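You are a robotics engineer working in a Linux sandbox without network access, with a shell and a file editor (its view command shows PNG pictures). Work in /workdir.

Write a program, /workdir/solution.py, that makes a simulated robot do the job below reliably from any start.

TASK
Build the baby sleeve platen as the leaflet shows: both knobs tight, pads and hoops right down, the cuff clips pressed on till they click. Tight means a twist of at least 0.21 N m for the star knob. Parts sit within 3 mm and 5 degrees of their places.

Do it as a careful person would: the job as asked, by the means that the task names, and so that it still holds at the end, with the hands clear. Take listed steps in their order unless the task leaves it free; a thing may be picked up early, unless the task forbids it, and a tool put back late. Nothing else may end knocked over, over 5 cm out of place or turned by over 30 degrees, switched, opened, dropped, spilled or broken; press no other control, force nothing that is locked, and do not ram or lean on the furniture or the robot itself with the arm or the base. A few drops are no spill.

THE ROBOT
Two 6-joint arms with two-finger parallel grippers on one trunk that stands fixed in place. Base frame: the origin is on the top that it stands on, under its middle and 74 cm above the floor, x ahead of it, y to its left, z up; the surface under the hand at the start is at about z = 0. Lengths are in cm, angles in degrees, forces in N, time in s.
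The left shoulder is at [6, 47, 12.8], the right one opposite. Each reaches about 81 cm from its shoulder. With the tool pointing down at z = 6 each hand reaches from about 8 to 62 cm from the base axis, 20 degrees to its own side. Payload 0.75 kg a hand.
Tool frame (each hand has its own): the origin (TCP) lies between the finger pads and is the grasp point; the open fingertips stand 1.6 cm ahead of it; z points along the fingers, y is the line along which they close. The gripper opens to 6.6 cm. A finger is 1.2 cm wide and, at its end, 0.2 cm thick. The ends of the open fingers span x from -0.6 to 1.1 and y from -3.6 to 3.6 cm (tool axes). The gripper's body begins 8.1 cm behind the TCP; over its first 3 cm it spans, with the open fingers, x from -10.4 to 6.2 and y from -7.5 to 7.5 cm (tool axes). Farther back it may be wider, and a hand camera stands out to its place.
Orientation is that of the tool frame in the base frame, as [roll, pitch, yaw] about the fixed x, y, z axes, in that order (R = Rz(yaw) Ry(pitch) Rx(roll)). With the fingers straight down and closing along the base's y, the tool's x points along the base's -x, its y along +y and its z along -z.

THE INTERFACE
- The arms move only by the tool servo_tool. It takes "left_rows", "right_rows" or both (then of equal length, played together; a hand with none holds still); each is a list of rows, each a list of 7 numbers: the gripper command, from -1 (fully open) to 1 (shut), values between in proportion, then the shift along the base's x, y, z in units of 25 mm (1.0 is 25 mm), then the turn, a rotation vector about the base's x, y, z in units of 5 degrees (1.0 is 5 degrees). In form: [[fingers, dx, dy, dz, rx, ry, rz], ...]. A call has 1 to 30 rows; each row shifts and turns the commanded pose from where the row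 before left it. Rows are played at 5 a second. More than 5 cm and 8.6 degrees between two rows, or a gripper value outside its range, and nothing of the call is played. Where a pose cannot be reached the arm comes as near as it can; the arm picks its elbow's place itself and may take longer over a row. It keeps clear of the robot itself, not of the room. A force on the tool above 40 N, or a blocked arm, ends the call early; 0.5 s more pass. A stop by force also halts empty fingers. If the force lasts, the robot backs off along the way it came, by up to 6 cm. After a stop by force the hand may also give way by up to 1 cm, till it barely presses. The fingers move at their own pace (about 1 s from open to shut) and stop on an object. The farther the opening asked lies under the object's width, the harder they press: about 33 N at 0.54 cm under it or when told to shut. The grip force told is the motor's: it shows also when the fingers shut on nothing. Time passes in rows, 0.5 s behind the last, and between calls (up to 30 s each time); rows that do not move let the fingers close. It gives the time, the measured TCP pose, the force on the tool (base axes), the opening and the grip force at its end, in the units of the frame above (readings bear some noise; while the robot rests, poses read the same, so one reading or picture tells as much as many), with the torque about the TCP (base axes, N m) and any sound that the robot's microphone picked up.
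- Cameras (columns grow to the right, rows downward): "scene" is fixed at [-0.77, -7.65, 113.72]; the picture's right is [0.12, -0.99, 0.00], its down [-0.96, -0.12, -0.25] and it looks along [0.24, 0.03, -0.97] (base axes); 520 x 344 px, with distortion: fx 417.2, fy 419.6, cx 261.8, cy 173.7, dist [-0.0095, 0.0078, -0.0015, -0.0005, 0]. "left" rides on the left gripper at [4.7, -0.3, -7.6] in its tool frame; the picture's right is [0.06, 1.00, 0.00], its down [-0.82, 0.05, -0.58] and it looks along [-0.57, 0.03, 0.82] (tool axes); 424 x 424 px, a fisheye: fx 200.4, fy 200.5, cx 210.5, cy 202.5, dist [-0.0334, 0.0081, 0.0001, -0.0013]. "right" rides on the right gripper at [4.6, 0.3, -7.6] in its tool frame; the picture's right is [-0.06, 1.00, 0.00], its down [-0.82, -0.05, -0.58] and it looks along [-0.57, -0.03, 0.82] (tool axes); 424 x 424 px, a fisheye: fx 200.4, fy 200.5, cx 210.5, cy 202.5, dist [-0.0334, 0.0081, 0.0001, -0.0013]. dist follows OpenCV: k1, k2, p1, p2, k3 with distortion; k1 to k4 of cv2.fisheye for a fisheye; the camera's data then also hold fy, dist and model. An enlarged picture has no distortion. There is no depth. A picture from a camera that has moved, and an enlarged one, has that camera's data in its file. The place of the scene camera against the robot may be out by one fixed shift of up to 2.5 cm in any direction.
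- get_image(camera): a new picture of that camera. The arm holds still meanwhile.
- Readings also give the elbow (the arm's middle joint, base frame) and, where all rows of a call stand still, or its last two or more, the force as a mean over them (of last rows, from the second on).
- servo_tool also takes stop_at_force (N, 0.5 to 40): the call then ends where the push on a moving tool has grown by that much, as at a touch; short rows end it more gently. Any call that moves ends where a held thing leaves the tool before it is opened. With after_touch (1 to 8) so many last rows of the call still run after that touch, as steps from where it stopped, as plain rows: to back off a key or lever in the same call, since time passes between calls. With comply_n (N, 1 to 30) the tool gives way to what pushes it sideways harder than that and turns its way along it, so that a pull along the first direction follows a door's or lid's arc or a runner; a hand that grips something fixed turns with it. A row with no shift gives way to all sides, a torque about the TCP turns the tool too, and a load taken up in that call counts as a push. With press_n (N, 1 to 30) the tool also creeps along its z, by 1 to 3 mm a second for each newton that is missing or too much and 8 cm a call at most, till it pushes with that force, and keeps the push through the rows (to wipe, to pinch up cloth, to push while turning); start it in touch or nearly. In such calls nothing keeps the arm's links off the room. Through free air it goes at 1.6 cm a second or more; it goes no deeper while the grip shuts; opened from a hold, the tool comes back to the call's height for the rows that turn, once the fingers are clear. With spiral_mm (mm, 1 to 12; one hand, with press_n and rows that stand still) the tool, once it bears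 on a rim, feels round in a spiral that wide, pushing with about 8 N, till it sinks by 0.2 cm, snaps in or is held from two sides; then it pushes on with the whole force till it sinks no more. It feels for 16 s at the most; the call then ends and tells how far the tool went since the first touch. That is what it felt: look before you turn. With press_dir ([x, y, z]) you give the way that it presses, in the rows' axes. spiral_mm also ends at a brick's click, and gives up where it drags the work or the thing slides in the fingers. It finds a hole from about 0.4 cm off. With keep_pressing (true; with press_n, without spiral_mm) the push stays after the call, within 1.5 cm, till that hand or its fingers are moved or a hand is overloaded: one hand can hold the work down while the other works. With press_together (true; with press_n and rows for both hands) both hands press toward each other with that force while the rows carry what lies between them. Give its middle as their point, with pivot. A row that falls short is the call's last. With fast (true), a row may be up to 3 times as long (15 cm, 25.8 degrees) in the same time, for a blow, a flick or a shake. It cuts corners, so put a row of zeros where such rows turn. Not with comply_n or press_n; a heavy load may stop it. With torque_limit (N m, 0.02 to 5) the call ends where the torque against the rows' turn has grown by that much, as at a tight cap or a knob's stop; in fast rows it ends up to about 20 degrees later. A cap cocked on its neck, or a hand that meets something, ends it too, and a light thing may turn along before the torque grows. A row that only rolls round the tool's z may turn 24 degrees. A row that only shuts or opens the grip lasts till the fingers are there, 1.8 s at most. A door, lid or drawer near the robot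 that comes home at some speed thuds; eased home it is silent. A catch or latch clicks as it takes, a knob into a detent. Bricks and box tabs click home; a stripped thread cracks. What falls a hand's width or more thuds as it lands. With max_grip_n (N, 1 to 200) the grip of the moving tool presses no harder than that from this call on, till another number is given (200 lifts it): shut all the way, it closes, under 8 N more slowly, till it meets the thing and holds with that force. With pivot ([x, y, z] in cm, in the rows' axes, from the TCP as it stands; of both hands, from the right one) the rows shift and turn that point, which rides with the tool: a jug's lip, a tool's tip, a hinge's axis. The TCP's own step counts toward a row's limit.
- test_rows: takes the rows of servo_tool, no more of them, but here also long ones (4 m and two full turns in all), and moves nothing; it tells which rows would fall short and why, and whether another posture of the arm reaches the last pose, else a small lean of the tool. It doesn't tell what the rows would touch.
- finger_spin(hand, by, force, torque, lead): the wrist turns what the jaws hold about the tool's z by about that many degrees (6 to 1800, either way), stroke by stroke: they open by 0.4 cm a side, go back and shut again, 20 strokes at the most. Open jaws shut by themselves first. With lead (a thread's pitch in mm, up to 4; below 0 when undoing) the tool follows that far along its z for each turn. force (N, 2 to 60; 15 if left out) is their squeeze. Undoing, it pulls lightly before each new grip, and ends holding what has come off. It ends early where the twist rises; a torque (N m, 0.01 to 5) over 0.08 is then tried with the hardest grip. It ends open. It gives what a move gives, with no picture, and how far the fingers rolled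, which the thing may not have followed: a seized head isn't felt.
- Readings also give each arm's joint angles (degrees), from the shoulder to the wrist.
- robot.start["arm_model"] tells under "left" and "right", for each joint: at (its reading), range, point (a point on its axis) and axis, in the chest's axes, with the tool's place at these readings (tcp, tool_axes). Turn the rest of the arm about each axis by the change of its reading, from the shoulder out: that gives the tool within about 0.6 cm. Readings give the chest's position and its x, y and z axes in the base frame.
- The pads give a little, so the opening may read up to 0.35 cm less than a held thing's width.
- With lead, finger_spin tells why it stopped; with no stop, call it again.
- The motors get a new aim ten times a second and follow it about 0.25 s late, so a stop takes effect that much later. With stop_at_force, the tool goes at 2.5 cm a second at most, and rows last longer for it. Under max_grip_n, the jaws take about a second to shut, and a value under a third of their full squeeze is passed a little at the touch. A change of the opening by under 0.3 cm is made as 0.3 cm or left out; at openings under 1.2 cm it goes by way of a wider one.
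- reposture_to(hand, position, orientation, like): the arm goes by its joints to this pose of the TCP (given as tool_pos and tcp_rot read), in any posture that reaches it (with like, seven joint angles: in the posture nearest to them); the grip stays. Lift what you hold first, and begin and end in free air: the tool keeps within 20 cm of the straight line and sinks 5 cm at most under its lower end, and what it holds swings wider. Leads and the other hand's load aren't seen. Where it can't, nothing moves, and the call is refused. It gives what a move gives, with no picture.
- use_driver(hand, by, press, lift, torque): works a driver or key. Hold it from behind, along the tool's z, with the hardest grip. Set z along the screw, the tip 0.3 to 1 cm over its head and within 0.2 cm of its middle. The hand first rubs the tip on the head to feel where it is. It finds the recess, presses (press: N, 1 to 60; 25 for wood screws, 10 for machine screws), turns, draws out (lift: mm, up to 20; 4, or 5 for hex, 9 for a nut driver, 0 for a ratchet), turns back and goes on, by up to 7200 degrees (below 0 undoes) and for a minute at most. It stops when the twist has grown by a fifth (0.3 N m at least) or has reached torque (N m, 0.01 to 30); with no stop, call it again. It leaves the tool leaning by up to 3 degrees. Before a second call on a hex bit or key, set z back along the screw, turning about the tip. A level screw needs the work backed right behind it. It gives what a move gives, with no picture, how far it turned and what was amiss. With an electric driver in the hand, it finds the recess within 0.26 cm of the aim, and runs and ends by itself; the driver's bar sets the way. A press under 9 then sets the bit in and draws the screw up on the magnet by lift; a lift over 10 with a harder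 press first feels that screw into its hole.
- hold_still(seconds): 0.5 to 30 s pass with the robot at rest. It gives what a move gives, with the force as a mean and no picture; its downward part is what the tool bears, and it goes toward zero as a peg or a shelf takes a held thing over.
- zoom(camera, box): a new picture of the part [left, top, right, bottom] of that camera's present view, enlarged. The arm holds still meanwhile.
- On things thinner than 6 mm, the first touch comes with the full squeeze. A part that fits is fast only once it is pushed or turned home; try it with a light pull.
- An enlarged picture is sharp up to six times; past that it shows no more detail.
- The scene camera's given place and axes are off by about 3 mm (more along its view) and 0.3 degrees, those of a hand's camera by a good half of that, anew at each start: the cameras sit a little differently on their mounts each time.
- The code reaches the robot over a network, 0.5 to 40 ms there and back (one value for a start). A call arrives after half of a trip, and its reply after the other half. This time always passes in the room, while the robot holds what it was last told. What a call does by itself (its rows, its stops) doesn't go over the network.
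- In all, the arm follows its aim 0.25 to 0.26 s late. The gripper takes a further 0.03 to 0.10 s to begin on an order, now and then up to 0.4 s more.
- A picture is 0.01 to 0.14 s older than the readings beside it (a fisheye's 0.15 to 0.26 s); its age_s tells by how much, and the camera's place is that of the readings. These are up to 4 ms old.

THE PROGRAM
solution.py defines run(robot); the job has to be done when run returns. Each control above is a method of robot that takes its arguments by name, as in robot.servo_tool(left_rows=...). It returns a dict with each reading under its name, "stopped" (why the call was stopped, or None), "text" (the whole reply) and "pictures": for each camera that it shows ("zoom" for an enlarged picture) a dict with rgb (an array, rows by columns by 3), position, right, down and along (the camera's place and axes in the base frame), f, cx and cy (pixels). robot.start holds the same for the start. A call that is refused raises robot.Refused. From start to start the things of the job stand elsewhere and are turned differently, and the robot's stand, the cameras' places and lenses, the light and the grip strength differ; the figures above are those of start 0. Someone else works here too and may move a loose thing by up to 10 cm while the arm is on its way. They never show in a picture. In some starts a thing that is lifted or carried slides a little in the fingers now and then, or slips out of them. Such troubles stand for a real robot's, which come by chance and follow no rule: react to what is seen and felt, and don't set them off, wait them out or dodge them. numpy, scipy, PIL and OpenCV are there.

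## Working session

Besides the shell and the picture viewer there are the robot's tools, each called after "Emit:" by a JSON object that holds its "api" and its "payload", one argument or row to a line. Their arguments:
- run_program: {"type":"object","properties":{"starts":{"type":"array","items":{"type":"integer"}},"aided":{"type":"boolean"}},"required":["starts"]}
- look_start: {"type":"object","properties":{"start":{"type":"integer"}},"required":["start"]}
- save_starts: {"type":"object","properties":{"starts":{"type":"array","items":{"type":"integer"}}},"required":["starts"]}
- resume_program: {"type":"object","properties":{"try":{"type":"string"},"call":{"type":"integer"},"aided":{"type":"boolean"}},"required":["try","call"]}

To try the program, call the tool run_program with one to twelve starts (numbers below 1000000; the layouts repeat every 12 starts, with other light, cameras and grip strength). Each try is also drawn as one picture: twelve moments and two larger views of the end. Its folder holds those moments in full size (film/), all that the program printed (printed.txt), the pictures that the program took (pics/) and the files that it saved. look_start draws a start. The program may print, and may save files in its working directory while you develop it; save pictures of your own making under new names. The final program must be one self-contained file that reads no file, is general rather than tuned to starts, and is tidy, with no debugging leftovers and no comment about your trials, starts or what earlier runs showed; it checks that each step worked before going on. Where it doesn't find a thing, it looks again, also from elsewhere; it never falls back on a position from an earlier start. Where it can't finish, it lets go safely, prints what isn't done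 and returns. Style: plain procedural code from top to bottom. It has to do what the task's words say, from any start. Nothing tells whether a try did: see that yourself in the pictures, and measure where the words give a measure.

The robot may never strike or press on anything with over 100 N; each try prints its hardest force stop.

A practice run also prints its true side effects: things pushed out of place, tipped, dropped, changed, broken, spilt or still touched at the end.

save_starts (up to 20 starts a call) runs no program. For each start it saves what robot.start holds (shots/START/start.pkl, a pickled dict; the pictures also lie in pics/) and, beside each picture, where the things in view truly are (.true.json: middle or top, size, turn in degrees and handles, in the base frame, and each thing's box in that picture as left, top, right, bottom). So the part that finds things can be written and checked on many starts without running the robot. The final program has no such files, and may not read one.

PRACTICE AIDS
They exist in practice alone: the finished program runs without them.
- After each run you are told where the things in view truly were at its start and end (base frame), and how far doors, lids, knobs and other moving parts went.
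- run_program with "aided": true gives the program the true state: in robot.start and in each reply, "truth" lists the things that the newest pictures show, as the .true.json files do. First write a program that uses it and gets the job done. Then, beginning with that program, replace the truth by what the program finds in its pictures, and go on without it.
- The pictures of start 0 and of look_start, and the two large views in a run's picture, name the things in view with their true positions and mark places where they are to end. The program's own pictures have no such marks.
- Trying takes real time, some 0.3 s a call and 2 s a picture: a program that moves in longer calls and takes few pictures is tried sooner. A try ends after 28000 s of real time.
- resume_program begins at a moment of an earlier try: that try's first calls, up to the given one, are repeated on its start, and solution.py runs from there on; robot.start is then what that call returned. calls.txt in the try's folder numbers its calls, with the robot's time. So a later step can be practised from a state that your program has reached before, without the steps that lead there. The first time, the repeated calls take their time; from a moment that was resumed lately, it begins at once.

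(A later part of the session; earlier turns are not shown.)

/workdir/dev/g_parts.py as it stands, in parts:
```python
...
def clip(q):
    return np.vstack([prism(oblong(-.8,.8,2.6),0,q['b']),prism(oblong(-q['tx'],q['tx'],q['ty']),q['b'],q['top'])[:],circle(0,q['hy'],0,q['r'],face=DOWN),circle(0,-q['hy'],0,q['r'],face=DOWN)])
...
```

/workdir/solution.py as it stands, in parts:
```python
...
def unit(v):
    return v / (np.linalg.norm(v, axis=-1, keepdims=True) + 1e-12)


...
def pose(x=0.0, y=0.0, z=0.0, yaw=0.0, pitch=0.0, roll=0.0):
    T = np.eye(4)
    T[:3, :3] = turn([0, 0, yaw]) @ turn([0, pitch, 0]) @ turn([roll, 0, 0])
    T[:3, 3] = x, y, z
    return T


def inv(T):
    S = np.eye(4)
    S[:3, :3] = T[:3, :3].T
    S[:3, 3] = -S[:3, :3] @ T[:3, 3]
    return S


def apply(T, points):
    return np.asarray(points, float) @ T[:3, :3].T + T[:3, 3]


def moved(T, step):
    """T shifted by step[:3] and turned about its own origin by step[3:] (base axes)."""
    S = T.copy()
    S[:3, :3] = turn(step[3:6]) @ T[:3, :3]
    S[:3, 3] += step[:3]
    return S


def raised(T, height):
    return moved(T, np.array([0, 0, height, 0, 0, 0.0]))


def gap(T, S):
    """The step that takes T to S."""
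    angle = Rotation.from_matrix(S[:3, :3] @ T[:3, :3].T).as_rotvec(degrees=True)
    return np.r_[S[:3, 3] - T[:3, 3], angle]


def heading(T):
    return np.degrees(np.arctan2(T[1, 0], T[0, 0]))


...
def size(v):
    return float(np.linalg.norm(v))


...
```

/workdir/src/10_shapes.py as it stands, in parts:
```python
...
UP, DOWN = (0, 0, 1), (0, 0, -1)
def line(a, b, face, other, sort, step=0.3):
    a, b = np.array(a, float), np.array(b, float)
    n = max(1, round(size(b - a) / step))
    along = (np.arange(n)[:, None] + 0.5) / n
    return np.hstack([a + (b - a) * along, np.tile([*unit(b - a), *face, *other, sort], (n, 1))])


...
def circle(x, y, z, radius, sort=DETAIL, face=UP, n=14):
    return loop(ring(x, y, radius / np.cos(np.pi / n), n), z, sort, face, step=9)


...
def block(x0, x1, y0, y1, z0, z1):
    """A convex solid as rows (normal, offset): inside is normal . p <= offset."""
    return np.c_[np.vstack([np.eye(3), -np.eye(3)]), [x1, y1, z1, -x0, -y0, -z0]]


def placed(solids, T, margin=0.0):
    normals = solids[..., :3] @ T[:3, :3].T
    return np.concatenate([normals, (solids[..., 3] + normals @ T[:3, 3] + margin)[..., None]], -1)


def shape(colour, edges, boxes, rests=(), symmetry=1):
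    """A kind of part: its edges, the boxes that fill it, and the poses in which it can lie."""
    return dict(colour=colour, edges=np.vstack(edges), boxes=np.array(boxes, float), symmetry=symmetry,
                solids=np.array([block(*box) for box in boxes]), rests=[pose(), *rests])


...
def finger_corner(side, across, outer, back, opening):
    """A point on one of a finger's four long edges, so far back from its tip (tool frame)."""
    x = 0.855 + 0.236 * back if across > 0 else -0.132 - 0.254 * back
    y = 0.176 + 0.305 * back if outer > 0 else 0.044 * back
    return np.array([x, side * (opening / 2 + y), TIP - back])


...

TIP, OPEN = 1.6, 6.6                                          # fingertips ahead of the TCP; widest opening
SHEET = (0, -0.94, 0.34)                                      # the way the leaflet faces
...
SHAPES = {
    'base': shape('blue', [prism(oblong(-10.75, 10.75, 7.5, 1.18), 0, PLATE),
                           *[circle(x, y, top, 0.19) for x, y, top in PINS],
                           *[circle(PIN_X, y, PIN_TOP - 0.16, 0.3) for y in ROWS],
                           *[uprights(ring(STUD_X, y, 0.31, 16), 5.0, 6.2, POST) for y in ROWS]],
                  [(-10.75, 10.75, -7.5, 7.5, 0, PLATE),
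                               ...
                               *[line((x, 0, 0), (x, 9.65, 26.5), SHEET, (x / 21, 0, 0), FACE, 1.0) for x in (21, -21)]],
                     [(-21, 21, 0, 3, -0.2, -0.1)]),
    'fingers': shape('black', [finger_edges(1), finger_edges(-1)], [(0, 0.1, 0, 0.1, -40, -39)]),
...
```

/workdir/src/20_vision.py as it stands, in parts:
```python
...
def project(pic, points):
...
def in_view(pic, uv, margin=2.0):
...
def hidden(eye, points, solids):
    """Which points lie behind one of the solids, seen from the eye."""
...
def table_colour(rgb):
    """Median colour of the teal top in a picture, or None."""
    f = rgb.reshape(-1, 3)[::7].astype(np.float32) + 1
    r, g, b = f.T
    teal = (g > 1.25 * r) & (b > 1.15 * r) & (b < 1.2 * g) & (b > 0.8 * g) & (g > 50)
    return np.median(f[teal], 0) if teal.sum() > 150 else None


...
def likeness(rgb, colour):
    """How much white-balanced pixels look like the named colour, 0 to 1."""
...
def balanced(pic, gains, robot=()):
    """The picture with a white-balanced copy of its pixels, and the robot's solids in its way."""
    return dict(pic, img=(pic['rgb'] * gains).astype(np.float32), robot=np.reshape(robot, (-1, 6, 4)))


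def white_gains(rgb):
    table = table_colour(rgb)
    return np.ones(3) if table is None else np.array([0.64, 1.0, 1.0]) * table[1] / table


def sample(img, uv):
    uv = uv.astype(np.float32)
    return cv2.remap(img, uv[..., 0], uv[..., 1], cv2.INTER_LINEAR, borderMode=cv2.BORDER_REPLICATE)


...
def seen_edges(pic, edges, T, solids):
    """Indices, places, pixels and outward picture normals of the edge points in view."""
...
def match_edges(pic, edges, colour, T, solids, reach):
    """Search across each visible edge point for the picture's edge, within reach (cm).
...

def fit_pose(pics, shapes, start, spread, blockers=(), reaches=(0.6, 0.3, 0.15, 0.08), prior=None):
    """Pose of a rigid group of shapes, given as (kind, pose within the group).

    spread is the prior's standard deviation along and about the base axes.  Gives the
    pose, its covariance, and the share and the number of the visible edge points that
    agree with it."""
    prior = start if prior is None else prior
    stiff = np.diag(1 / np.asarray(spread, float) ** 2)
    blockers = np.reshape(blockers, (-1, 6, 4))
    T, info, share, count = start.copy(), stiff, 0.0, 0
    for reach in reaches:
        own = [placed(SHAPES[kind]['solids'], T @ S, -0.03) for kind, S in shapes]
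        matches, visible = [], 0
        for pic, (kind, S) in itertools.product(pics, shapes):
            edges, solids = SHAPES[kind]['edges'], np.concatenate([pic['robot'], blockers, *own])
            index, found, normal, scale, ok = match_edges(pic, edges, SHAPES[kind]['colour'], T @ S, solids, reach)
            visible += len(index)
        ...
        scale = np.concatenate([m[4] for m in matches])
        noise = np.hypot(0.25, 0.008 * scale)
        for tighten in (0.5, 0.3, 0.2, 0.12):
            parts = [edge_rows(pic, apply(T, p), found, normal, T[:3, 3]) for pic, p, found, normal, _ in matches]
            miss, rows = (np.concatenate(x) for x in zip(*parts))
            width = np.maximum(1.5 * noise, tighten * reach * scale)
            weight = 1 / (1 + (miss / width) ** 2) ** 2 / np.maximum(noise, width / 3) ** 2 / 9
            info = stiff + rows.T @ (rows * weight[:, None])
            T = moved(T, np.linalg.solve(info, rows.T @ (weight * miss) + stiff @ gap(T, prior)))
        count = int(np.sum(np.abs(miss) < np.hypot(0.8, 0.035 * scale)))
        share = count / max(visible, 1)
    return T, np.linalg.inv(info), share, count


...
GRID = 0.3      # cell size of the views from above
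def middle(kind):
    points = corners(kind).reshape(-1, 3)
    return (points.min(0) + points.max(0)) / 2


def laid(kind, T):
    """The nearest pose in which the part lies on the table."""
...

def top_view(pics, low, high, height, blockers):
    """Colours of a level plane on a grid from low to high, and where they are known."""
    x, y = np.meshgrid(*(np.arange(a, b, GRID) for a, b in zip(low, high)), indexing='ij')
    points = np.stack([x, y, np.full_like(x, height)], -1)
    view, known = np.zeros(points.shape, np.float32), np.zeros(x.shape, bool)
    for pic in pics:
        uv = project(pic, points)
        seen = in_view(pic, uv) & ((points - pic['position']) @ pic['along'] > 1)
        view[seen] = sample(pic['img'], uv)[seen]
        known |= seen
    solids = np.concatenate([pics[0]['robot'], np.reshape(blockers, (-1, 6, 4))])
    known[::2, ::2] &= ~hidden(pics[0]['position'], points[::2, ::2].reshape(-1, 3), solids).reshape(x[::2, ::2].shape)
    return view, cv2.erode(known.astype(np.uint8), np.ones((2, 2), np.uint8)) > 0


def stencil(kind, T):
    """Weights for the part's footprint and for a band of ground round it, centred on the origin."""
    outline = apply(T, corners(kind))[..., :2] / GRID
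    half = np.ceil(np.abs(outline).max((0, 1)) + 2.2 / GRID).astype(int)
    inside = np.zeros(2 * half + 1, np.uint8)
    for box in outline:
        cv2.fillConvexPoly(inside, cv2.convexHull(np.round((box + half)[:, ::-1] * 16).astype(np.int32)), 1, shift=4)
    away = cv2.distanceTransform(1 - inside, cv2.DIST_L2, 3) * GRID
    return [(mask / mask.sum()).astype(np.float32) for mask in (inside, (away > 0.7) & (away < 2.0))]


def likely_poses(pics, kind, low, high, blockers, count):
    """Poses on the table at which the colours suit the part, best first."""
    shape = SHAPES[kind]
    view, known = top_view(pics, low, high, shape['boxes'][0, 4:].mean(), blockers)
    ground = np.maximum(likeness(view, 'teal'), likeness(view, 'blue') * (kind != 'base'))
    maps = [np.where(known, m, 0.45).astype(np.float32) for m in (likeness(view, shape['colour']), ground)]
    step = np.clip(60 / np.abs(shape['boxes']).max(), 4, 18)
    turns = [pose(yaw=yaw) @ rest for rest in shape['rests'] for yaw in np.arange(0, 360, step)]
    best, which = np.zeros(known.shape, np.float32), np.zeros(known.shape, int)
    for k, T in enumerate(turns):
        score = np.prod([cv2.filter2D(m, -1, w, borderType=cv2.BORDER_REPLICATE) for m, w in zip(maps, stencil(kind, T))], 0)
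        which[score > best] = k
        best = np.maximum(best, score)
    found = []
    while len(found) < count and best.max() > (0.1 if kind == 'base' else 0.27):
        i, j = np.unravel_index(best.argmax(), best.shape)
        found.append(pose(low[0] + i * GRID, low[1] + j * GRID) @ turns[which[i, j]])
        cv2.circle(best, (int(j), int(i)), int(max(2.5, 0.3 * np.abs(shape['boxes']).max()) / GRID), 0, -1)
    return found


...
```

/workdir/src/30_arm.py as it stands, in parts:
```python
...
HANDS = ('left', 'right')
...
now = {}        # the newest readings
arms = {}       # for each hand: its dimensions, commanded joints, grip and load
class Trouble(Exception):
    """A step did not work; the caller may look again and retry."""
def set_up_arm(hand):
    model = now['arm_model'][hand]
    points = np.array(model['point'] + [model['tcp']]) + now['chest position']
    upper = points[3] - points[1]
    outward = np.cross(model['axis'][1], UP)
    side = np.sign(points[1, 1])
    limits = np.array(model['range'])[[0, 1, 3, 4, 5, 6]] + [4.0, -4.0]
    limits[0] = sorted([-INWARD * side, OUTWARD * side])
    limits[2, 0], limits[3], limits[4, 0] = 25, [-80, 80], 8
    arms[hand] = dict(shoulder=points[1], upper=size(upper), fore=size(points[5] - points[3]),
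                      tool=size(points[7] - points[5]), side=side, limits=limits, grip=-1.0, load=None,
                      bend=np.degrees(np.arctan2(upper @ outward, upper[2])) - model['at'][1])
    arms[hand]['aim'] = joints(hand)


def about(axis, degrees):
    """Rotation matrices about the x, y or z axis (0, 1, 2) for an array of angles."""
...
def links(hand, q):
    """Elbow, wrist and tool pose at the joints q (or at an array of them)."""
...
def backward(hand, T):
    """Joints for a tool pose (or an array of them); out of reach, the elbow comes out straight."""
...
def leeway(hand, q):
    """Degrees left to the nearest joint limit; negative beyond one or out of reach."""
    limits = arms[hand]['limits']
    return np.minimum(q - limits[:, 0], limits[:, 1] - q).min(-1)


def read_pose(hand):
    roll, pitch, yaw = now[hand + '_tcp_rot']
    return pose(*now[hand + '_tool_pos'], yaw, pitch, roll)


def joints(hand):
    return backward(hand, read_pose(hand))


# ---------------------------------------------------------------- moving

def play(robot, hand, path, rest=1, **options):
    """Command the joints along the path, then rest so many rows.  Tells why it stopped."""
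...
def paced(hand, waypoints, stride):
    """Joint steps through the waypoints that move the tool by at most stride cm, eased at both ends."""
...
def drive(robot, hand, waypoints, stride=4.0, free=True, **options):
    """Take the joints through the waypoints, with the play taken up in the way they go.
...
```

```bash
cd /workdir; python3 - <<'E'
import re
s=open('src/30_arm.py').read()
head,tail=s.split('# ---------------------------------------------------------------- moving')
model='''# ---------------------------------------------------------------- where the arms truly are
# Each arm's errors: its shift against the scene camera (3), the offsets of its joints (6)
# and their sag (4).  A Kalman filter learns them from what the hand cameras see.

DOUBT = np.array([0.3, 0.3, 0.4, 1.2, 1.5, 1.5, 2.0, 2.0, 2.0, 0.5, 0.5, 0.5, 0.5])
DRIFT = np.array([0.02, 0.02, 0.02, 0.04, 0.06, 0.06, 0.1, 0.1, 0.1, 0, 0, 0, 0])
belief = {}


def forget_errors():
    shared = np.diag(np.r_[1.5, 1.5, np.zeros(len(DOUBT) - 2)] ** 2)
    belief.update(errors=np.zeros((2, len(DOUBT))),
                  doubt=np.kron(np.eye(2), np.diag(DOUBT ** 2)) + np.kron(np.ones((2, 2)), shared))


def joint_errors(hand, q, errors):
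    elbow, wrist, T = links(hand, q)
    swing = about(2, q[..., 0])
    out, across, tool = swing[..., 0], swing[..., 1], T[..., :3, 2]
    loads = [np.sum((wrist - arms[hand]['shoulder']) * out, -1) / 15 - 2.7, np.sum((wrist - elbow) * out, -1) / 8 - 3,
             np.sum(tool * across, -1) * 2, np.sum(tool * out, -1) * 2]
    total = np.zeros_like(q) + errors[3:9]
    total[..., 1:5] += np.stack(loads, -1) * errors[9:]
    return total


def where(hand, q, change=0.0):
    """True elbow, wrist and tool pose when the joints read q."""
    errors = belief['errors'][HANDS.index(hand)] + change
    elbow, wrist, T = links(hand, q + joint_errors(hand, q, errors))
    T[..., :3, 3] += errors[:3]
    return elbow + errors[:3], wrist + errors[:3], T


def tool(hand):
    return where(hand, joints(hand))[2]


def solve(hand, T):
    """What the joints must read for the tool to be truly at T."""
    errors = belief['errors'][HANDS.index(hand)]
    true = backward(hand, pose(*-errors[:3]) @ T)
    return true - joint_errors(hand, true - joint_errors(hand, true, errors), errors)


def learn(hand, seen, known, noise):
    """Update the errors from a body that was seen at one pose and is known to be at another."""
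    q, index, n = joints(hand), HANDS.index(hand), len(DOUBT)
    in_tool = inv(tool(hand)) @ seen
    slope = np.zeros((6, 2, n))
    slope[:, index] = np.array([gap(seen, where(hand, q, e)[2] @ in_tool) for e in 0.01 * np.eye(n)]).T / 0.01
    slope = slope.reshape(6, -1)
    doubt = belief['doubt'] + np.diag(np.kron(np.eye(2)[index], DRIFT ** 2))
    gain = doubt @ slope.T @ np.linalg.inv(slope @ doubt @ slope.T + noise)
    belief.update(errors=belief['errors'] + (gain @ gap(seen, known)).reshape(2, n), doubt=doubt - gain @ slope @ doubt)


'''
tail+='''

def shift(robot, hand, T, stride=2.0, **options):
    """Take the tool to T in a straight line."""
    start = tool(hand)
    step = gap(start, T)
    n = int(max(size(step[:3]) / 2.5, size(step[3:]) / 15)) + 1
    path = solve(hand, np.array([moved(start, step * (k + 1) / n) for k in range(n)]))
    if leeway(hand, path).min() < -3:
        raise Trouble('out of reach')
    return drive(robot, hand, list(path), stride, **options)


def trimmed(hand, T, point):
    """Joints that put a point riding with the tool in its place, without the two stickiest joints moving."""
    q, used = solve(hand, T), [1, 3, 4, 5]
    q[[0, 2]] = joints(hand)[[0, 2]]
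    for _ in range(2):
        poses = where(hand, q + np.vstack([np.zeros(6), 0.01 * np.eye(6)[used]]))[2]
        miss = np.array([np.r_[apply(T, point) - apply(S, point), gap(S, T)[5]] for S in poses])
        q[used] += np.linalg.lstsq((miss[0] - miss[1:]).T / 0.01, miss[0], rcond=0.02)[0]
    return q


def steer(robot, hand, T, point=(0, 0, 0), within=0.07):
    """Take the tool to T in free air, and correct it till the point is within so many cm, sideways."""
    goal = solve(hand, T)
    for _ in range(3):
        if np.abs(joints(hand) - goal)[[0, 2]].max() > 0.3:
            shift(robot, hand, T, rest=0)
    for _ in range(3):
        miss = apply(T, point) - apply(tool(hand), point)
        if size(miss * [1, 1, 0.5]) > within or abs(gap(tool(hand), T)[5]) > 0.4:
            drive(robot, hand, [trimmed(hand, T, point)], rest=0)


def set_fingers(robot, hand, opening):
    arms[hand]['grip'] = float(np.clip(1 - 2 * opening / OPEN, -1, 1))
    play(robot, hand, [], rest=2)
    return now[hand + '_grip_width']
'''
open('src/30_arm.py','w').write(head+model+'# ---------------------------------------------------------------- moving'+tail)

s=open('src/20_vision.py').read()
s=s.replace('''def fit_pose(pics, shapes, start, spread, blockers=(), reaches=(0.6, 0.3, 0.15, 0.08), prior=None):
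    """Pose of a rigid group of shapes, given as (kind, pose within the group).

    spread is the prior's standard deviation along and about the base axes.  Gives the
    pose, its covariance, and the share and the number of the visible edge points that
    agree with it."""
    prior = start if prior is None else prior
    stiff = np.diag(1 / np.asarray(spread, float) ** 2)
''','''def fit_pose(pics, shapes, start, spread, blockers=(), reaches=(0.6, 0.3, 0.15, 0.08), axes=np.eye(3)):
    """Pose of a rigid group of shapes, given as (kind, pose within the group).

    spread tells how far it may lie from start, along and about the axes.  Gives the
    pose, its covariance, and the share and the number of the visible edge points that
    agree with it."""
    scaled = np.kron(np.eye(2), axes) / spread
    stiff = scaled @ scaled.T
''').replace('gap(T, prior)','gap(T, start)')
a=s.index('def likely_poses')
s=s[:a]+'''def likely_poses(pics, kind, low, high, taken, count):
    """Poses on the table at which the colours suit the part, best first; taken are other things' solids."""
    shape, height = SHAPES[kind], SHAPES[kind]['boxes'][0, 4:].mean()
    view, points = top_view(pics, low, high, height)
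    unknown = ~np.isfinite(view[..., 0]) | shadow(pics[0], points, pics[0]['robot'])
    other = shadow(pics[0], points, taken)
    view = np.nan_to_num(view)
    ground = np.maximum(likeness(view, 'teal'), other)
    maps = [np.where(unknown, 0.4, m).astype(np.float32) for m in (likeness(view, shape['colour']) * ~other, ground)]
    step = np.clip(60 / np.abs(shape['boxes']).max(), 4, 18)
    turns = [pose(yaw=yaw) @ rest for rest in shape['rests'] for yaw in np.arange(0, 360 / shape['symmetry'], step)]
    best, which = np.zeros(other.shape, np.float32), np.zeros(other.shape, int)
    for k, T in enumerate(turns):
        score = np.prod([cv2.filter2D(m, -1, w, borderType=cv2.BORDER_REPLICATE) for m, w in zip(maps, stencil(kind, T))], 0)
        which[score > best] = k
        best = np.maximum(best, score)
    found = []
    while len(found) < count and best.max() > (0.18 if kind in ('base', 'leaflet') else 0.27):
        i, j = np.unravel_index(best.argmax(), best.shape)
        found.append(pose(*points[i, j, :2]) @ turns[which[i, j]])
        cv2.circle(best, (int(j), int(i)), int(max(2.5, 0.5 * np.abs(shape['boxes']).max()) / GRID), 0, -1)
    return found


def variants(kind, T):
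    """Poses that look much like T from above."""
    if kind == 'knob':
        return [T @ pose(yaw=yaw) for yaw in (0, 24, 48)]
    centre, facing = apply(T, middle(kind)), heading(T @ pose(yaw=90)) - 90
    poses = [pose(yaw=facing + yaw) @ rest for rest in SHAPES[kind]['rests'] for yaw in (0, 180)]
    return [pose(*(centre - apply(S, middle(kind)))[:2]) @ S for S in poses]


def overlap(kind, T, solids):
    """Whether a part at T would lie well inside any of the solids."""
    return len(solids) > 0 and distances(apply(T, SHAPES[kind]['hull']), solids).min() < -0.25


def find(pics, kind, low, high, taken, count, spread):
    """Poses of up to count parts of a kind that lie on the table between low and high, best first."""
    fits = []
    for T in likely_poses(pics, kind, low, high, taken, count + 2):
        tries = [fit_pose(pics, [(kind, pose())], S, spread, taken, (1.2, 0.6, 0.3, 0.15, 0.1)) for S in variants(kind, T)]
        T, _, share, number = max(tries, key=lambda fit: fit[2])
        shown = in_sight(pics[0], kind, T, taken)
        print('  find', kind, apply(T, middle(kind)).round(1), round(heading(T)), round(share, 2), number, round(shown, 2))  # dev
        if share > (0.5 if kind == 'leaflet' else 0.65) and number > 20 and shown > 0.6:
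            fits.append((share, T))
    found = []
    for _, T in sorted(fits, key=lambda fit: -fit[0]):
        if not any(overlap(kind, T, placed(SHAPES[kind]['solids'], S, 0.4)) for S in found):
            found.append(T)
    return found[:count]
'''
a=s.index('def top_view');b=s.index('def stencil')
s=s[:a]+'''def top_view(pics, low, high, height):
    """Colours of a level plane on a grid from low to high (nan where no picture shows it), and the grid."""
    x, y = np.meshgrid(*(np.arange(a, b, GRID) for a, b in zip(low, high)), indexing='ij')
    points = np.stack([x, y, np.full_like(x, height)], -1)
    view = np.full(points.shape, np.nan, np.float32)
    for pic in pics:
        uv = project(pic, points)
        seen = in_view(pic, uv) & ((points - pic['position']) @ pic['along'] > 1)
        view[seen] = sample(pic['img'], uv)[seen]
    return view, points


def shadow(pic, grid, solids):
    """Which points of a grid the solids hide."""
    coarse = grid[::2, ::2]
    mask = hidden(pic['position'], coarse.reshape(-1, 3), solids).reshape(coarse.shape[:2])
    return mask.repeat(2, 0).repeat(2, 1)[:grid.shape[0], :grid.shape[1]]


def in_sight(pic, kind, T, blockers):
    """The share of a part that a picture shows."""
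    points = apply(T, SHAPES[kind]['hull'])
    seen = in_view(pic, project(pic, points)) & ((points - pic['position']) @ pic['along'] > 1)
    return np.mean(seen & ~hidden(pic['position'], points, np.concatenate([pic['robot'], placed(blockers, pose(), -0.1)])))


'''+s[b:]
open('src/20_vision.py','w').write(s)

s=open('src/10_shapes.py').read()
s=s.replace('''def shape(colour, edges, boxes, rests=(), symmetry=1):
    """A kind of part: its edges, the boxes that fill it, and the poses in which it can lie."""
    return dict(colour=colour, edges=np.vstack(edges), boxes=np.array(boxes, float), symmetry=symmetry,
                solids=np.array([block(*box) for box in boxes]), rests=[pose(), *rests])
''','''def distances(points, solids):
    """For each point, about how far it is from the nearest solid; negative inside one."""
    planes = np.reshape(solids, (-1, 4)).astype(np.float32)
    flat = np.reshape(points, (-1, 3)).astype(np.float32)
    beyond = (planes[:, :3] @ flat.T - planes[:, 3:]).reshape(-1, 6, len(flat))
    return beyond.max(1).min(0, initial=99).reshape(np.shape(points)[:-1])


def lattice(box, step):
    """Points that fill a box, its corners among them."""
    axes = [np.linspace(a, b, int(np.ceil((b - a) / step)) + 1) for a, b in np.reshape(box, (3, 2))]
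    return np.array(list(itertools.product(*axes)))


def shape(colour, edges, boxes, rests=(), symmetry=1, solids=None):
    """A kind of part: its edges, the boxes that fill it, and the poses in which it can lie."""
    return dict(colour=colour, edges=np.vstack(edges), boxes=np.array(boxes, float), symmetry=symmetry,
                solids=np.array(solids or [block(*box) for box in boxes]), rests=[pose(), *rests],
                hull=np.vstack([lattice(box, 2.7) for box in boxes]))
''')
s=s.replace('''                     [(-21, 21, 0, 3, -0.2, -0.1)]),''','''                     [(-21, 21, 0, 3, -0.2, -0.1)],
                     solids=[np.vstack([block(-21, 21, 0, 20, 0, 26.5)[[0, 1, 2, 3, 5]], [*SHEET, 0]])]),''')
s=s.replace('''TIP, OPEN = 1.6''','''def finger_solid(side, opening):
    planes = []
    for normal, corner in (((1, 0, 0.236), (1, 1)), ((-1, 0, 0.254), (-1, 1)), ((0, side, 0.305), (1, 1)),
                           ((0, -side, -0.044), (1, -1)), (UP, (1, 1))):
        normal = unit(np.array(normal, float))
        planes.append([*normal, normal @ finger_corner(side, *corner, 0, opening)])
    return np.array(planes + [[*DOWN, 7.5]])


TIP, OPEN = 1.6''')
open('src/10_shapes.py','w').write(s)
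E
cat > src/40_world.py <<'E'


# ---------------------------------------------------------------- the room
# A part is a dict: its kind, its pose (None while it is lost), and once it is built in,
# its seat, which is its pose on the base.

parts = []
NO_SOLIDS = np.zeros((0, 6, 4))
ROOM = 15.5         # how far the arms may go sideways beyond their shoulders


def the(kind):
    return next(part for part in parts if part['kind'] == kind)


def carried(part):
    return any(arms[hand]['load'] is part for hand in HANDS)


def resting(*but):
    """The parts whose places are known and that are not in a hand."""
    return [part for part in parts if part['pose'] is not None and not carried(part) and all(part is not p for p in but)]


def solids_of(some, T=np.eye(4)):
    return np.concatenate([NO_SOLIDS, *[placed(SHAPES[part['kind']]['solids'], T @ part['pose']) for part in some]])


def beam(a, b, half):
    along = unit(b - a)
    across = unit(np.cross(along, [0.01, 0.02, 1]))
    T = pose(*a)
    T[:3, :3] = np.c_[along, across, np.cross(along, across)]
    return placed(block(-half, size(b - a) + half, -half, half, -half, half), T)


def trunk_solids():
    """The pole, and the two plinths that the arms turn on."""
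    origin = pose(*belief['errors'][:, :2].mean(0))
    solids = [block(-4.5, 4.5, -4.5, 4.5, 0, 7), block(-2.5, 2.5, -2.5, 2.5, 7, 80)]
    for hand in HANDS:
        foot = pose(*arms[hand]['shoulder'][:2])
        solids += [placed(block(-10.5, 10.5, -4.4, 4.4, 0, 2), foot @ pose(yaw=yaw)) for yaw in (0, 45, 90, 135)]
        solids += [placed(block(-7, 7, -3, 3, 0, 17), foot @ pose(yaw=yaw)) for yaw in (0, 45, 90, 135)]
    return placed(np.array(solids), origin)


def arm_solids(hand, q):
    """Upper arm, forearm, and the gripper with its fingers."""
    elbow, wrist, T = where(hand, q)
    return np.array([beam(arms[hand]['shoulder'] + [0, 0, 4], elbow, 4.5), beam(elbow, wrist, 4.0),
                     placed(block(-12.5, 6.5, -4, 4, -20, -7), T), placed(block(-3, 3, -8, 8, -12, -4), T),
                     placed(block(-2, 2.5, -5.5, 5.5, -4, 2), T)])


def other(hand):
    return HANDS[1 - HANDS.index(hand)]


def obstacles(hand, *but):
    return np.concatenate([solids_of(resting(*but)), trunk_solids(), arm_solids(other(hand), joints(other(hand)))])


def gripper_balls(opening):
    """Balls that cover the gripper, as rows of place (tool frame) and radius."""
    balls = []
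    for side, back in itertools.product((1, -1), (0, 0.8, 1.7, 2.7, 4, 5.5, 7.2)):
        for outer in (1, -1) if back else (1,):
            ends = [finger_corner(side, across, outer, back, opening) for across in (1, -1)]
            balls += [[*point, 0.06 * back] for point in np.linspace(*ends, 3 if back > 1 else 2)]
    for box in ((-2.5, 2.5, -7.5, 7.5, -11, -7.6), (5.9, 5.9, -1.2, 1.2, -9.6, -7.4), (-10.7, -5, -2.5, 2.5, -10.3, -10.3),
                (-12.2, -12.2, -2.5, 2.5, -13.4, -13.4), (-8.7, 3, -2.5, 2.5, -16, -16)):
        balls += [[*point, 0.6] for point in lattice(box, 5.1)]
    return np.array(balls)


def clearance(hand, q, solids, balls, table=True):
    """For each row of joints, how far the balls on the tool and the arm stay from the solids and the room's limits."""
    elbow, wrist, T = where(hand, q)
    on_tool = np.einsum('nij,pj->npi', T[:, :3, :3], balls[:, :3]) + T[:, None, :3, 3]
    on_arm = np.stack([elbow + share * (wrist - elbow) for share in np.linspace(0, 1, 5)], 1)
    points, radii = np.concatenate([on_tool, on_arm], 1), np.r_[balls[:, 3], np.full(5, 4.5)]
    room = distances(points, solids)
    if table:
        room = np.minimum(room, points[..., 2])
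    shoulder = abs(arms[hand]['shoulder'][1])
    room = np.minimum(room, shoulder + ROOM - np.abs(points[..., 1] - belief['errors'][HANDS.index(hand), 1]))
    return (room - radii).min(1)


def tool_balls(hand):
    """The gripper as it is now, with what it holds."""
    balls, load = gripper_balls(now[hand + '_grip_width']), arms[hand]['load']
    if load is None:
        return balls
    hull = apply(load['grip'], SHAPES[load['kind']]['hull'])
    return np.vstack([balls, np.c_[hull, np.zeros(len(hull))]])


# ---------------------------------------------------------------- routes

TUCKED = np.array([0, -20.0, 100, 0, 100, 0])
STANCES = (TUCKED, np.array([0, -5.0, 75, 0, 110, 0]), np.array([0, -5.0, 105, 0, 80, 0]))


def detours(hand, a, b):
    """Ways from the joints a to the joints b, as lists of waypoints."""
    def lifted(q, height):
        return solve(hand, raised(where(hand, q)[2], height))

    def drawn_in(q, stance, roll):
        return np.r_[q[0], stance[1:5], roll[5]]
    yield [b]
    for height in (4, 9, 16):
        yield [lifted(a, height), b]
        yield [lifted(b, height), b]
        yield [lifted(a, height), lifted(b, height), b]
    for stance, height in itertools.product(STANCES, (0, 8)):
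        for first, second in ((a, b), (a, a), (b, b)):
            yield [lifted(a, height), drawn_in(a, stance, first), drawn_in(b, stance, second), lifted(b, height), b]


def travel(robot, hand, goal):
    """Take the arm to these joints, clear of everything that is known."""
    start, solids, balls = joints(hand), obstacles(hand), tool_balls(hand)
    wanted = min(2.5, clearance(hand, np.array([start, goal]), solids, balls).min() - 0.3)
    best, most = None, -np.inf
    for way in detours(hand, start, goal):
        if leeway(hand, np.array(way)).min() < min(0, leeway(hand, np.array([start, goal])).min()) - 0.5:
            continue
        room = clearance(hand, paced(hand, [start, *way], 2.5), solids, balls).min()
        if room > most:
            best, most = way, room
        if room >= wanted:
            break
    print('  travel', hand, goal.round(), 'ways', best and len(best), 'room', round(most, 1), round(wanted, 1))  # dev
    if most < min(0.5, wanted):
        raise Trouble('no clear way')
    stopped = drive(robot, hand, best)
    if stopped:
        raise Trouble(stopped)


def park(robot, hand):
    if np.abs(joints(hand) - TUCKED).max() > 8:
        travel(robot, hand, TUCKED)
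E
cat > src/50_look.py <<'E'


# ---------------------------------------------------------------- looking with a hand's camera

gains = {}                              # white balance of each camera
TILE = 120                              # side of an enlarged part of a hand's picture
FLAT = (1, 1, 0.25, 0.8, 0.8, 10)       # how a part on the table may differ from a first guess


def take(robot, camera, box=None):
    if box is None:
        now.update(robot.get_image(camera=camera))
    else:
        now.update(robot.zoom(camera=camera, box=[int(round(edge)) for edge in box]))
    pic = now['pictures'][camera if box is None else 'zoom']
    if camera not in gains and table_colour(pic['rgb']) is not None:
        gains[camera] = white_gains(pic['rgb'])
    return balanced(pic, gains.get(camera, 1.0))


def camera_pose(pic):
    T = pose(*pic['position'])
    T[:3, :3] = Rotation.from_matrix(np.c_[pic['right'], pic['down'], pic['along']]).as_matrix()
    return T


def stamp(hand, pics):
    """Give a hand's pictures the place that its camera is believed to have, and the robot's solids."""
    T = tool(hand)
    fingers = np.array([finger_solid(side, now[hand + '_grip_width']) for side in (1, -1)])
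    solids = np.concatenate([placed(fingers, T, 0.06), trunk_solids(), arm_solids(other(hand), joints(other(hand)))])
    right, down, along, position = (T @ arms[hand]['camera'])[:3].T
    for pic in pics:
        pic.update(right=right, down=down, along=along, position=position, robot=solids)


def photograph(robot, hand, points=()):
    """The hand's picture, and enlarged ones round these points."""
    pics, centres = [take(robot, hand)], []
    stamp(hand, pics)
    middle_pixel = np.array([pics[0]['cx'], pics[0]['cy']])
    for point in points:
        out = project(pics[0], np.array(point)) - middle_pixel
        centre = middle_pixel + out * min(1, 140 / size(out))
        if size(out) < 200 and all(np.abs(centre - c).max() > 0.35 * TILE for c in centres):
            centres.append(centre)
            pics.append(take(robot, hand, [*centre - TILE / 2, *centre + TILE / 2]))
    stamp(hand, pics)
    return pics


def find_fingers(robot, hand):
    """Correct the camera's place on the gripper by where it sees the open fingers."""
    set_fingers(robot, hand, OPEN)
    T = tool(hand)
    pics = photograph(robot, hand, apply(T, [(0.4, 3.5, 1), (0.4, -3.5, 1)]))
    for pic in pics:
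        pic['robot'] = NO_SOLIDS
    seen, _, share, count = fit_pose(pics, [('fingers', pose())], T, (0.2, 0.2, 0.25, 0.01, 0.01, 0.01),
                                     reaches=(0.7, 0.4, 0.2, 0.1, 0.06), axes=T[:3, :3])
    print('  fingers', hand, (inv(T) @ seen)[:3, 3].round(2), round(share, 2), count)  # dev
    if share > 0.6:
        arms[hand]['camera'] = inv(seen) @ T @ arms[hand]['camera']
    return share > 0.6


def load_solids(hand):
    load = arms[hand]['load']
    return NO_SOLIDS if load is None else placed(SHAPES[load['kind']]['solids'], tool(hand) @ load['grip'], 0.15)


def orient(hand, pics, guess=np.eye(4)):
    """Learn the arm's errors from the known parts in its picture.

    Gives what is left over: the motion that takes known poses to where the pictures show them."""
    T = tool(hand)
    origin = pose(*apply(T, (0, 0, 3))[:2])
    near = [part for part in resting() if part['kind'] != 'leaflet' and size(part['pose'][:2, 3] - origin[:2, 3]) < 22 + T[2, 3] / 2]
    group = [(part['kind'], inv(origin) @ part['pose']) for part in near]
    blockers = np.concatenate([load_solids(hand), solids_of([p for p in resting() if p['kind'] == 'leaflet'])])
    seen, doubt, share, count = fit_pose(pics[:1], group, guess @ origin, (0.7, 0.7, 0.7, 2, 2, 2), blockers, (1.2, 0.6, 0.3, 0.15))
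    print('  orient', hand, gap(seen, origin).round(2), round(share, 2), count, 'sd', np.sqrt(np.diag(doubt)).round(2))  # dev
    record('orient', hand, pics, [(group, seen)], q=joints(hand), seen=inv(T) @ seen, origin=origin, doubt=doubt, share=share)  # dev
    if share < 0.4 or count < 40:
        return None
    learn(hand, seen, origin, 2 * doubt + np.diag([0.12, 0.12, 0.1, 0.3, 0.3, 0.35]) ** 2)
    stamp(hand, pics)
    return tool(hand) @ inv(T) @ seen @ inv(origin)


def look(robot, hand, points=()):
    """Pictures from where the hand is, and the motion that takes known poses to where they show them."""
    pics = photograph(robot, hand, points)
    left_over = orient(hand, pics)
    return pics, np.eye(4) if left_over is None else left_over


def measure(hand, view, part):
    """Where a loose part is in the view, or None if it is not about where it was."""
    pics, left_over = view
    kind, blockers = part['kind'], np.concatenate([solids_of(resting(part), left_over), load_solids(hand)])
    expected = left_over @ part['pose']
    starts = variants(kind, expected) if kind == 'knob' else [expected]
    T, _, share, count = max((fit_pose(pics, [(kind, pose())], S, FLAT, blockers, (0.9, 0.5, 0.25, 0.12, 0.07)) for S in starts),
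                             key=lambda fit: fit[2])
    print('  measure', kind, gap(expected, T).round(2), round(share, 2), count)  # dev
    record('measure', hand, pics, [([(kind, pose())], T)], blockers)  # dev
    if share < 0.55 or count < 25:
        return None
    part['pose'] = laid(kind, inv(left_over) @ T)
    return T


def find_again(hand, view, part, radius=14):
    """Search the view for a part that is not where it was.  It counts as lost if it isn't there."""
    pics, left_over = view
    centre = apply(part['pose'], middle(part['kind']))[:2]
    found = find(pics, part['kind'], centre - radius, centre + radius, solids_of(resting(part), left_over), 1, FLAT)
    part['pose'] = laid(part['kind'], inv(left_over) @ found[0]) if found else None


def vantage(hand, target, height, yaws):
    """Clear joints from which the hand's camera looks at the target, with the tool at the first yaw that does."""
    poses = np.array([pose(*target[:2], height, yaw) @ pose(back, pitch=pitch, roll=180)
                      for yaw in yaws for back, pitch in ((6, 0), (6, 20), (0, 0), (12, 20), (0, -20))])
    q = solve(hand, poses)
    good = (leeway(hand, q) > 3) & (clearance(hand, q, obstacles(hand), tool_balls(hand)) > 4)
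    return q[good.argmax()] if good.any() else None


def calibrate(robot, hand):
    """Learn an arm's errors from looks at the base and the parts round it, with the tool turned different ways."""
    base, side, looks = the('base'), arms[hand]['side'], 0
    for turned, out, height in ((0, 0, 20), (90, 0, 14), (-90, 8, 14), (0, 22, 14)):
        yaws = side * (60 + turned + np.array([0, 25, -25, 50, -50]))
        q = vantage(hand, base['pose'][:3, 3] + [2, side * out, 0], height, yaws)
        if q is None:
            continue
        travel(robot, hand, q)
        pics, guess = photograph(robot, hand), np.eye(4)
        if looks < 2:
            centre = base['pose'][:2, 3]
            found = find(pics, 'base', centre - 16, centre + 16, NO_SOLIDS, 1, (2, 2, 2, 5, 5, 10))
            guess = found[0] @ inv(base['pose']) if found else guess
        looks += orient(hand, pics, guess) is not None
    if looks < 2:
        raise Trouble("the %s hand's camera can't make out the base" % hand)
    arms[hand]['calibrated'] = True


# ---------------------------------------------------------------- searching the table

TABLE = np.array([[-12, -62], [68, 62]])
SCENE_TILE = np.array([150, 100])
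scene = dict(lift=None)         # the error of the scene camera's height, once it is known


def missing():
    return [part for part in parts if part['pose'] is None]


def find_missing(pics, left_over=np.eye(4), low=TABLE[0], high=TABLE[1]):
    for kind in dict.fromkeys(part['kind'] for part in missing()):
        lost = [part for part in missing() if part['kind'] == kind]
        bounds = (np.maximum(low, (35, -35)), np.minimum(high, (68, 35))) if kind == 'leaflet' else (low, high)
        if (bounds[1] - bounds[0]).min() > 10:
            for part, T in zip(lost, find(pics, kind, *bounds, solids_of(resting(), left_over), len(lost), FLAT)):
                part['pose'] = laid(kind, inv(left_over) @ T)


def scene_pictures(robot):
    """The scene camera's picture, and enlarged ones that cover the table."""
    pics = [take(robot, 'scene')]
    pixels = project(pics[0], lattice((*TABLE[:, 0], *TABLE[:, 1], 0, 0), 6))
    low, high = np.maximum(pixels.min(0), 0), np.minimum(pixels.max(0), pics[0]['rgb'].shape[1::-1])
    counts = np.ceil((high - low - 10) / (SCENE_TILE - 10)).astype(int)
    for corner in itertools.product(*map(np.linspace, low, high - SCENE_TILE, counts)):
        if ((pixels > corner) & (pixels < corner + SCENE_TILE)).all(1).sum() > 3:
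            pics.append(take(robot, 'scene', [*corner, *corner + SCENE_TILE]))
    solids = np.concatenate([trunk_solids(), *[arm_solids(hand, joints(hand)) for hand in HANDS]])
    for pic in pics:
        pic['robot'] = placed(solids, pose(), 0.5)
    if scene['lift'] is None:
        found = find(pics, 'base', *TABLE, NO_SOLIDS, 1, (1, 1, 1.5, 0.3, 0.3, 10))
        scene['lift'] = found[0][2, 3] if found else None
    for pic in pics:
        pic['position'] = pic['position'] - [0, 0, scene['lift'] or 0]
    return pics


def stand_aside(robot, eye, spots, wanted):
    """Put each arm where it hides least of the wanted spots from the eye.  Tells which stay hidden."""
    covered = np.zeros(len(spots), bool)
    for hand in HANDS:
        q = np.array([stance + [arms[hand]['side'] * swing, 0, 0, 0, 0, 0] for stance in STANCES[:2] for swing in (0, 15, -30, -60)])
        q = q[clearance(hand, q, obstacles(hand), tool_balls(hand)) > 1]
        shadows = [hidden(eye, spots, arm_solids(hand, stance)) for stance in q]
        best = np.argmin([wanted[mask].sum() for mask in shadows])
        travel(robot, hand, q[best])
        covered |= shadows[best]
    return covered


def search(robot):
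    """Find the missing parts: with the scene camera, the arms standing in different ways; then with the hands."""
    spots = lattice((0, 58, -52, 52, 0, 0), 4)
    wanted = np.ones(len(spots))
    for _ in range(3):
        if not missing():
            return
        covered = stand_aside(robot, scene['eye'], spots, wanted)
        wanted[~covered] *= 0.1
        pics = scene_pictures(robot)
        if scene['lift'] is not None:
            find_missing(pics)
        record('scene', 'scene', pics[:1], [([(p['kind'], p['pose']) for p in resting()], pose())])  # dev
    for hand, (x, y) in itertools.product(HANDS, ((18, 22), (40, 35), (38, 8), (18, 2), (24, 45))):
        if not missing() or the('base')['pose'] is None:
            return
        make_ready(robot, hand)
        target = np.array([x, y * arms[hand]['side']])
        q = vantage(hand, target, 22, (0, 45, -45, 90, -90, 135, -135))
        if q is not None:
            travel(robot, hand, q)
            find_missing(*look(robot, hand), target - 25, target + 25)


def make_ready(robot, hand):
    """Give this hand the table, and see that its errors are known."""
    park(robot, other(hand))
    for _ in range(2):
        if not arms[hand]['fingers found']:
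            arms[hand]['fingers found'] = find_fingers(robot, hand)
        if not arms[hand]['calibrated']:
            calibrate(robot, hand)
E
python3 - <<'E'
s=open('/workdir/src/30_arm.py').read()
s=s.replace("""    arms[hand]['aim'] = joints(hand)

""","""    arms[hand].update({'aim': joints(hand), 'calibrated': False, 'fingers found': False,
                       'camera': inv(read_pose(hand)) @ camera_pose(now['pictures'][hand])})

""",1)
open('/workdir/src/30_arm.py','w').write(s)
E
cat > src/80_setup.py <<'E'


# ---------------------------------------------------------------- the job

KIT = dict(base=1, leaflet=1, bed=2, hoop=2, riser=2, bar=1, pad=2, knob=2, clip=2)


def set_up(robot):
    now.update(robot.start)
    parts[:] = [dict(kind=kind, pose=None, seat=None) for kind, count in KIT.items() for _ in range(count)]
    scene.update(eye=np.array(now['pictures']['scene']['position']), lift=None)
    gains.clear()
    forget_errors()
    for hand in HANDS:
        set_up_arm(hand)
E
cat > dev/hook.py <<'E'


# ---- dev hooks
import pickle, time
np.set_printoptions(suppress=True, precision=2, linewidth=200)
LOG = []
SAVE_PICS = True


def draw_fit(p, fits, blockers=(), sc=1.5, reach=.1):
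    im = cv2.resize(p['rgb'][:, :, ::-1], None, fx=sc, fy=sc, interpolation=cv2.INTER_CUBIC)
    solids = np.concatenate([p['robot'], np.reshape(blockers, (-1, 6, 4))] + [placed(SHAPES[k]['solids'], T @ S, -.03) for shapes, T in fits for k, S in shapes])
    for shapes, T in fits:
        for k, S in shapes:
            i, pt, uv, n = seen_edges(p, SHAPES[k]['edges'], T @ S, solids)
            i, f, n, s, ok = match_edges(p, SHAPES[k]['edges'], SHAPES[k]['colour'], T @ S, solids, reach)
            good = ok & (np.linalg.norm(f - uv, axis=1) < np.hypot(.8, .035 * s))
            for u, g in zip(uv, good):
                cv2.circle(im, (int(((u[0] + .5) * sc - .5) * 16), int(((u[1] + .5) * sc - .5) * 16)), 12, (0, 255, 255) if g else (255, 0, 255), -1, cv2.LINE_AA, 4)
    return im


def record(what, hand, pics, fits, blockers=(), **kw):
    n = len(LOG)
    LOG.append(dict(what=what, hand=hand, fits=fits, blockers=blockers, t=now['t'], truth=now.get('truth'), **kw,
                    pics=[{k: v for k, v in p.items() if k != 'img'} for p in pics] if SAVE_PICS else None))
    print('    [rec %d t=%.0f cpu=%.0f]' % (n, now['t'], time.process_time()))


def save():
    pickle.dump(dict(log=LOG, gains=gains, arms=arms, belief=belief, parts=parts), open('log.pkl', 'wb'))
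E
cat > dev/e10.py <<'E'
def run(robot):
    set_up(robot)
    try:
        search(robot)
        for p in parts: print(p['kind'], None if p['pose'] is None else (apply(p['pose'], middle(p['kind'])).round(1), round(heading(p['pose']))))
        for h in HANDS:
            make_ready(robot, h)
            print(belief['errors'])
            for p in parts:
                if p['kind'] == 'leaflet' or p['pose'] is None or p['pose'][1, 3] * arms[h]['side'] < -3: continue
                yaw = np.random.default_rng(len(LOG)).uniform(-180, 180)
                q = vantage(h, p['pose'][:3, 3], 9, yaw + np.arange(0, 360, 40))
                if q is None: continue
                travel(robot, h, q)
                measure(h, look(robot, h, [p['pose'][:3, 3]]), p)
            print(belief['errors'])
    finally:
        save()
E
cat > build.sh <<'E'
#!/bin/bash
# build.sh devfile : dev build;  build.sh : final build
cd /workdir
if [ -n "$1" ]; then cat src/[0-9]*.py dev/hook.py "$@" > solution.py; else cat src/[0-9]*.py | grep -v '# dev$' > solution.py; fi
python3 -m py_compile solution.py && python3 -m pyflakes solution.py 2>/dev/null; wc -l solution.py
E
chmod +x build.sh; ./build.sh dev/e10.py
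```

```text
1230 solution.py
```

Emit:
{"api": "run_program", "payload": {
  "starts": [5]
}}

```text
start 5: the program ran to its end; ended at 156 s after 135 calls; force stops 0; side effects: none; picture: runs/018_start5/film.png
truly, at the start (base frame, cm): platen base middle [25.5, 1.7, 3.2], turned -90.0 degrees; bed riser middle [30.7, 29.5, 1.5], turned -100.0 degrees; sleeve bed middle [12.8, 26.9, 0.8], turned 57.0 degrees; bed pad middle [36.5, 8.6, 0.5], turned -89.0 degrees; small hoop middle [49.6, 29.8, 0.7], turned 84.0 degrees; bed riser middle [29.6, -20.3, 1.5], turned -96.0 degrees; sleeve bed middle [20.0, -24.3, 0.8], turned -92.0 degrees; bed pad middle [45.2, -7.7, 0.5], turned 55.0 degrees; small hoop middle [45.2, -26.1, 0.7], turned 179.0 degrees; bridge bar middle [45.6, 8.9, 0.5], turned -29.0 degrees; cuff clip middle [23.2, 50.2, 0.8], turned -135.0 degrees; star knob middle [33.2, 43.9, 1.2], turned -3.0 degrees; cuff clip middle [30.7, -34.4, 0.8], turned 153.0 degrees; star knob middle [39.1, -39.4, 1.2], turned 10.0 degrees; leaflet middle [65.8, -4.2, 13.3], turned -92.0 degrees
truly, at the end (base frame, cm): platen base middle [25.5, 1.7, 3.2], turned -90.0 degrees; bed riser middle [30.7, 29.5, 1.5], turned -100.0 degrees; sleeve bed middle [12.8, 26.9, 0.8], turned 57.0 degrees; bed pad middle [36.5, 8.6, 0.5], turned -89.0 degrees; small hoop middle [49.6, 29.8, 0.7], turned 84.0 degrees; bed riser middle [26.6, -20.7, 1.5], turned -93.0 degrees; sleeve bed middle [20.0, -24.3, 0.8], turned -92.0 degrees; bed pad middle [45.2, -7.7, 0.5], turned 55.0 degrees; small hoop middle [45.2, -26.1, 0.7], turned 179.0 degrees; bridge bar middle [45.6, 8.9, 0.5], turned -29.0 degrees; cuff clip middle [23.2, 50.2, 0.8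], turned -135.0 degrees; star knob middle [33.2, 43.9, 1.2], turned -3.0 degrees; cuff clip middle [30.7, -34.4, 0.8], turned 153.0 degrees; star knob middle [39.1, -39.4, 1.2], turned 10.0 degrees; leaflet middle [65.8, -4.2, 13.3], turned -92.0 degrees
ent right [-0.1  -0.   -0.19 -0.23  0.67 -0.01] 0.92 809 sd [0.01 0.01 0.02 0.07 0.08 0.04]
    [rec 29 t=122 cpu=20]
  travel right [  59.   34.   58.   -1.   89. -152.] ways 1 room 6.2 2.5
  orient right [ 0.05  0.05 -0.09  0.58  0.5  -0.45] 0.69 628 sd [0.01 0.01 0.02 0.06 0.07 0.05]
    [rec 30 t=129 cpu=20]
  travel right [ 42.  -3. 111.  -2.  73. -79.] ways 1 room 6.1 2.5
  orient right [ 0.12 -0.02 -0.08  0.    0.17  0.31] 0.77 920 sd [0.01 0.01 0.02 0.05 0.09 0.03]
    [rec 31 t=132 cpu=20]
[[-1.83  1.09  0.01 -0.24  0.21 -0.24  1.41 -1.34  4.71 -0.03  0.09  0.08 -0.03]
 [-1.55  1.    0.03 -0.54  0.19 -0.62  1.67 -0.19  0.32 -0.2  -0.02 -0.15  0.  ]]
  travel right [ 59. -22. 140.  -2.  63.   0.] ways 1 room 5.4 2.5
  orient right [-0.01  0.02  0.05 -0.01 -0.26 -0.  ] 0.9 594 sd [0.01 0.01 0.03 0.09 0.12 0.05]
    [rec 32 t=135 cpu=20]
  measure bed [ 0.    0.04  0.02 -0.29  0.3  -0.12] 0.95 603
    [rec 33 t=135 cpu=20]
  travel right [ 33.  12. 102.  -2.  67.  30.] ways 1 room 5.0 2.5
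  orient right [-0.04 -0.02 -0.1  -0.62  0.78  0.26] 0.68 359 sd [0.02 0.01 0.02 0.14 0.13 0.07]
    [rec 34 t=138 cpu=20]
  measure hoop [ 0.07 -0.    0.02 -0.12  0.58  0.24] 0.99 432
    [rec 35 t=138 cpu=20]
  travel right [ 46.  -5. 123.  -2.  62. -20.] ways 1 room 4.1 2.5
  orient right [ 0.03  0.    0.08 -0.01 -0.37 -0.41] 0.63 429 sd [0.01 0.01 0.02 0.1  0.12 0.03]
    [rec 36 t=141 cpu=20]
  measure riser [-0.02 -0.61 -0.   -0.14  0.    0.74] 0.1 31
    [rec 37 t=141 cpu=20]
  travel right [  45.   47.   44.   -2.   90. -130.] ways 1 room 5.1 2.5
  orient right [ 0.1   0.12 -0.1   0.66  0.03 -0.13] 0.72 458 sd [0.02 0.02 0.01 0.06 0.05 0.06]
    [rec 38 t=145 cpu=20]
  measure pad [-0.03  0.09 -0.18  0.1  -0.03  0.13] 0.74 141
    [rec 39 t=145 cpu=20]
  travel right [ 22.   7. 109.  -2.  65. 119.] ways 1 room 5.2 2.5
  orient right [-0.07  0.06  0.   -0.31  0.27  0.49] 0.72 441 sd [0.01 0.01 0.02 0.18 0.07 0.05]
    [rec 40 t=154 cpu=20]
  measure knob [-0.01 -0.05 -0.13  0.09 -0.12 -0.37] 0.88 132
    [rec 41 t=154 cpu=21]
  travel right [ 36.  -3. 121.  -2.  62. 116.] ways 1 room 4.4 2.5
  orient right [ 0.04  0.02  0.09 -0.03  0.54  0.06] 0.75 561 sd [0.01 0.01 0.01 0.12 0.07 0.04]
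    [rec 42 t=156 cpu=21]
  measure clip [-0.    0.02  0.05 -0.15 -0.16 -0.02] 0.91 135
    [rec 43 t=156 cpu=21]
[[-1.83  1.09  0.01 -0.24  0.21 -0.24  1.41 -1.34  4.71 -0.03  0.09  0.08 -0.03]
 [-1.53  1.01  0.15 -0.52  0.47 -0.6   1.72 -0.11  0.24 -0.14 -0.27 -0.15  0.06]]
```

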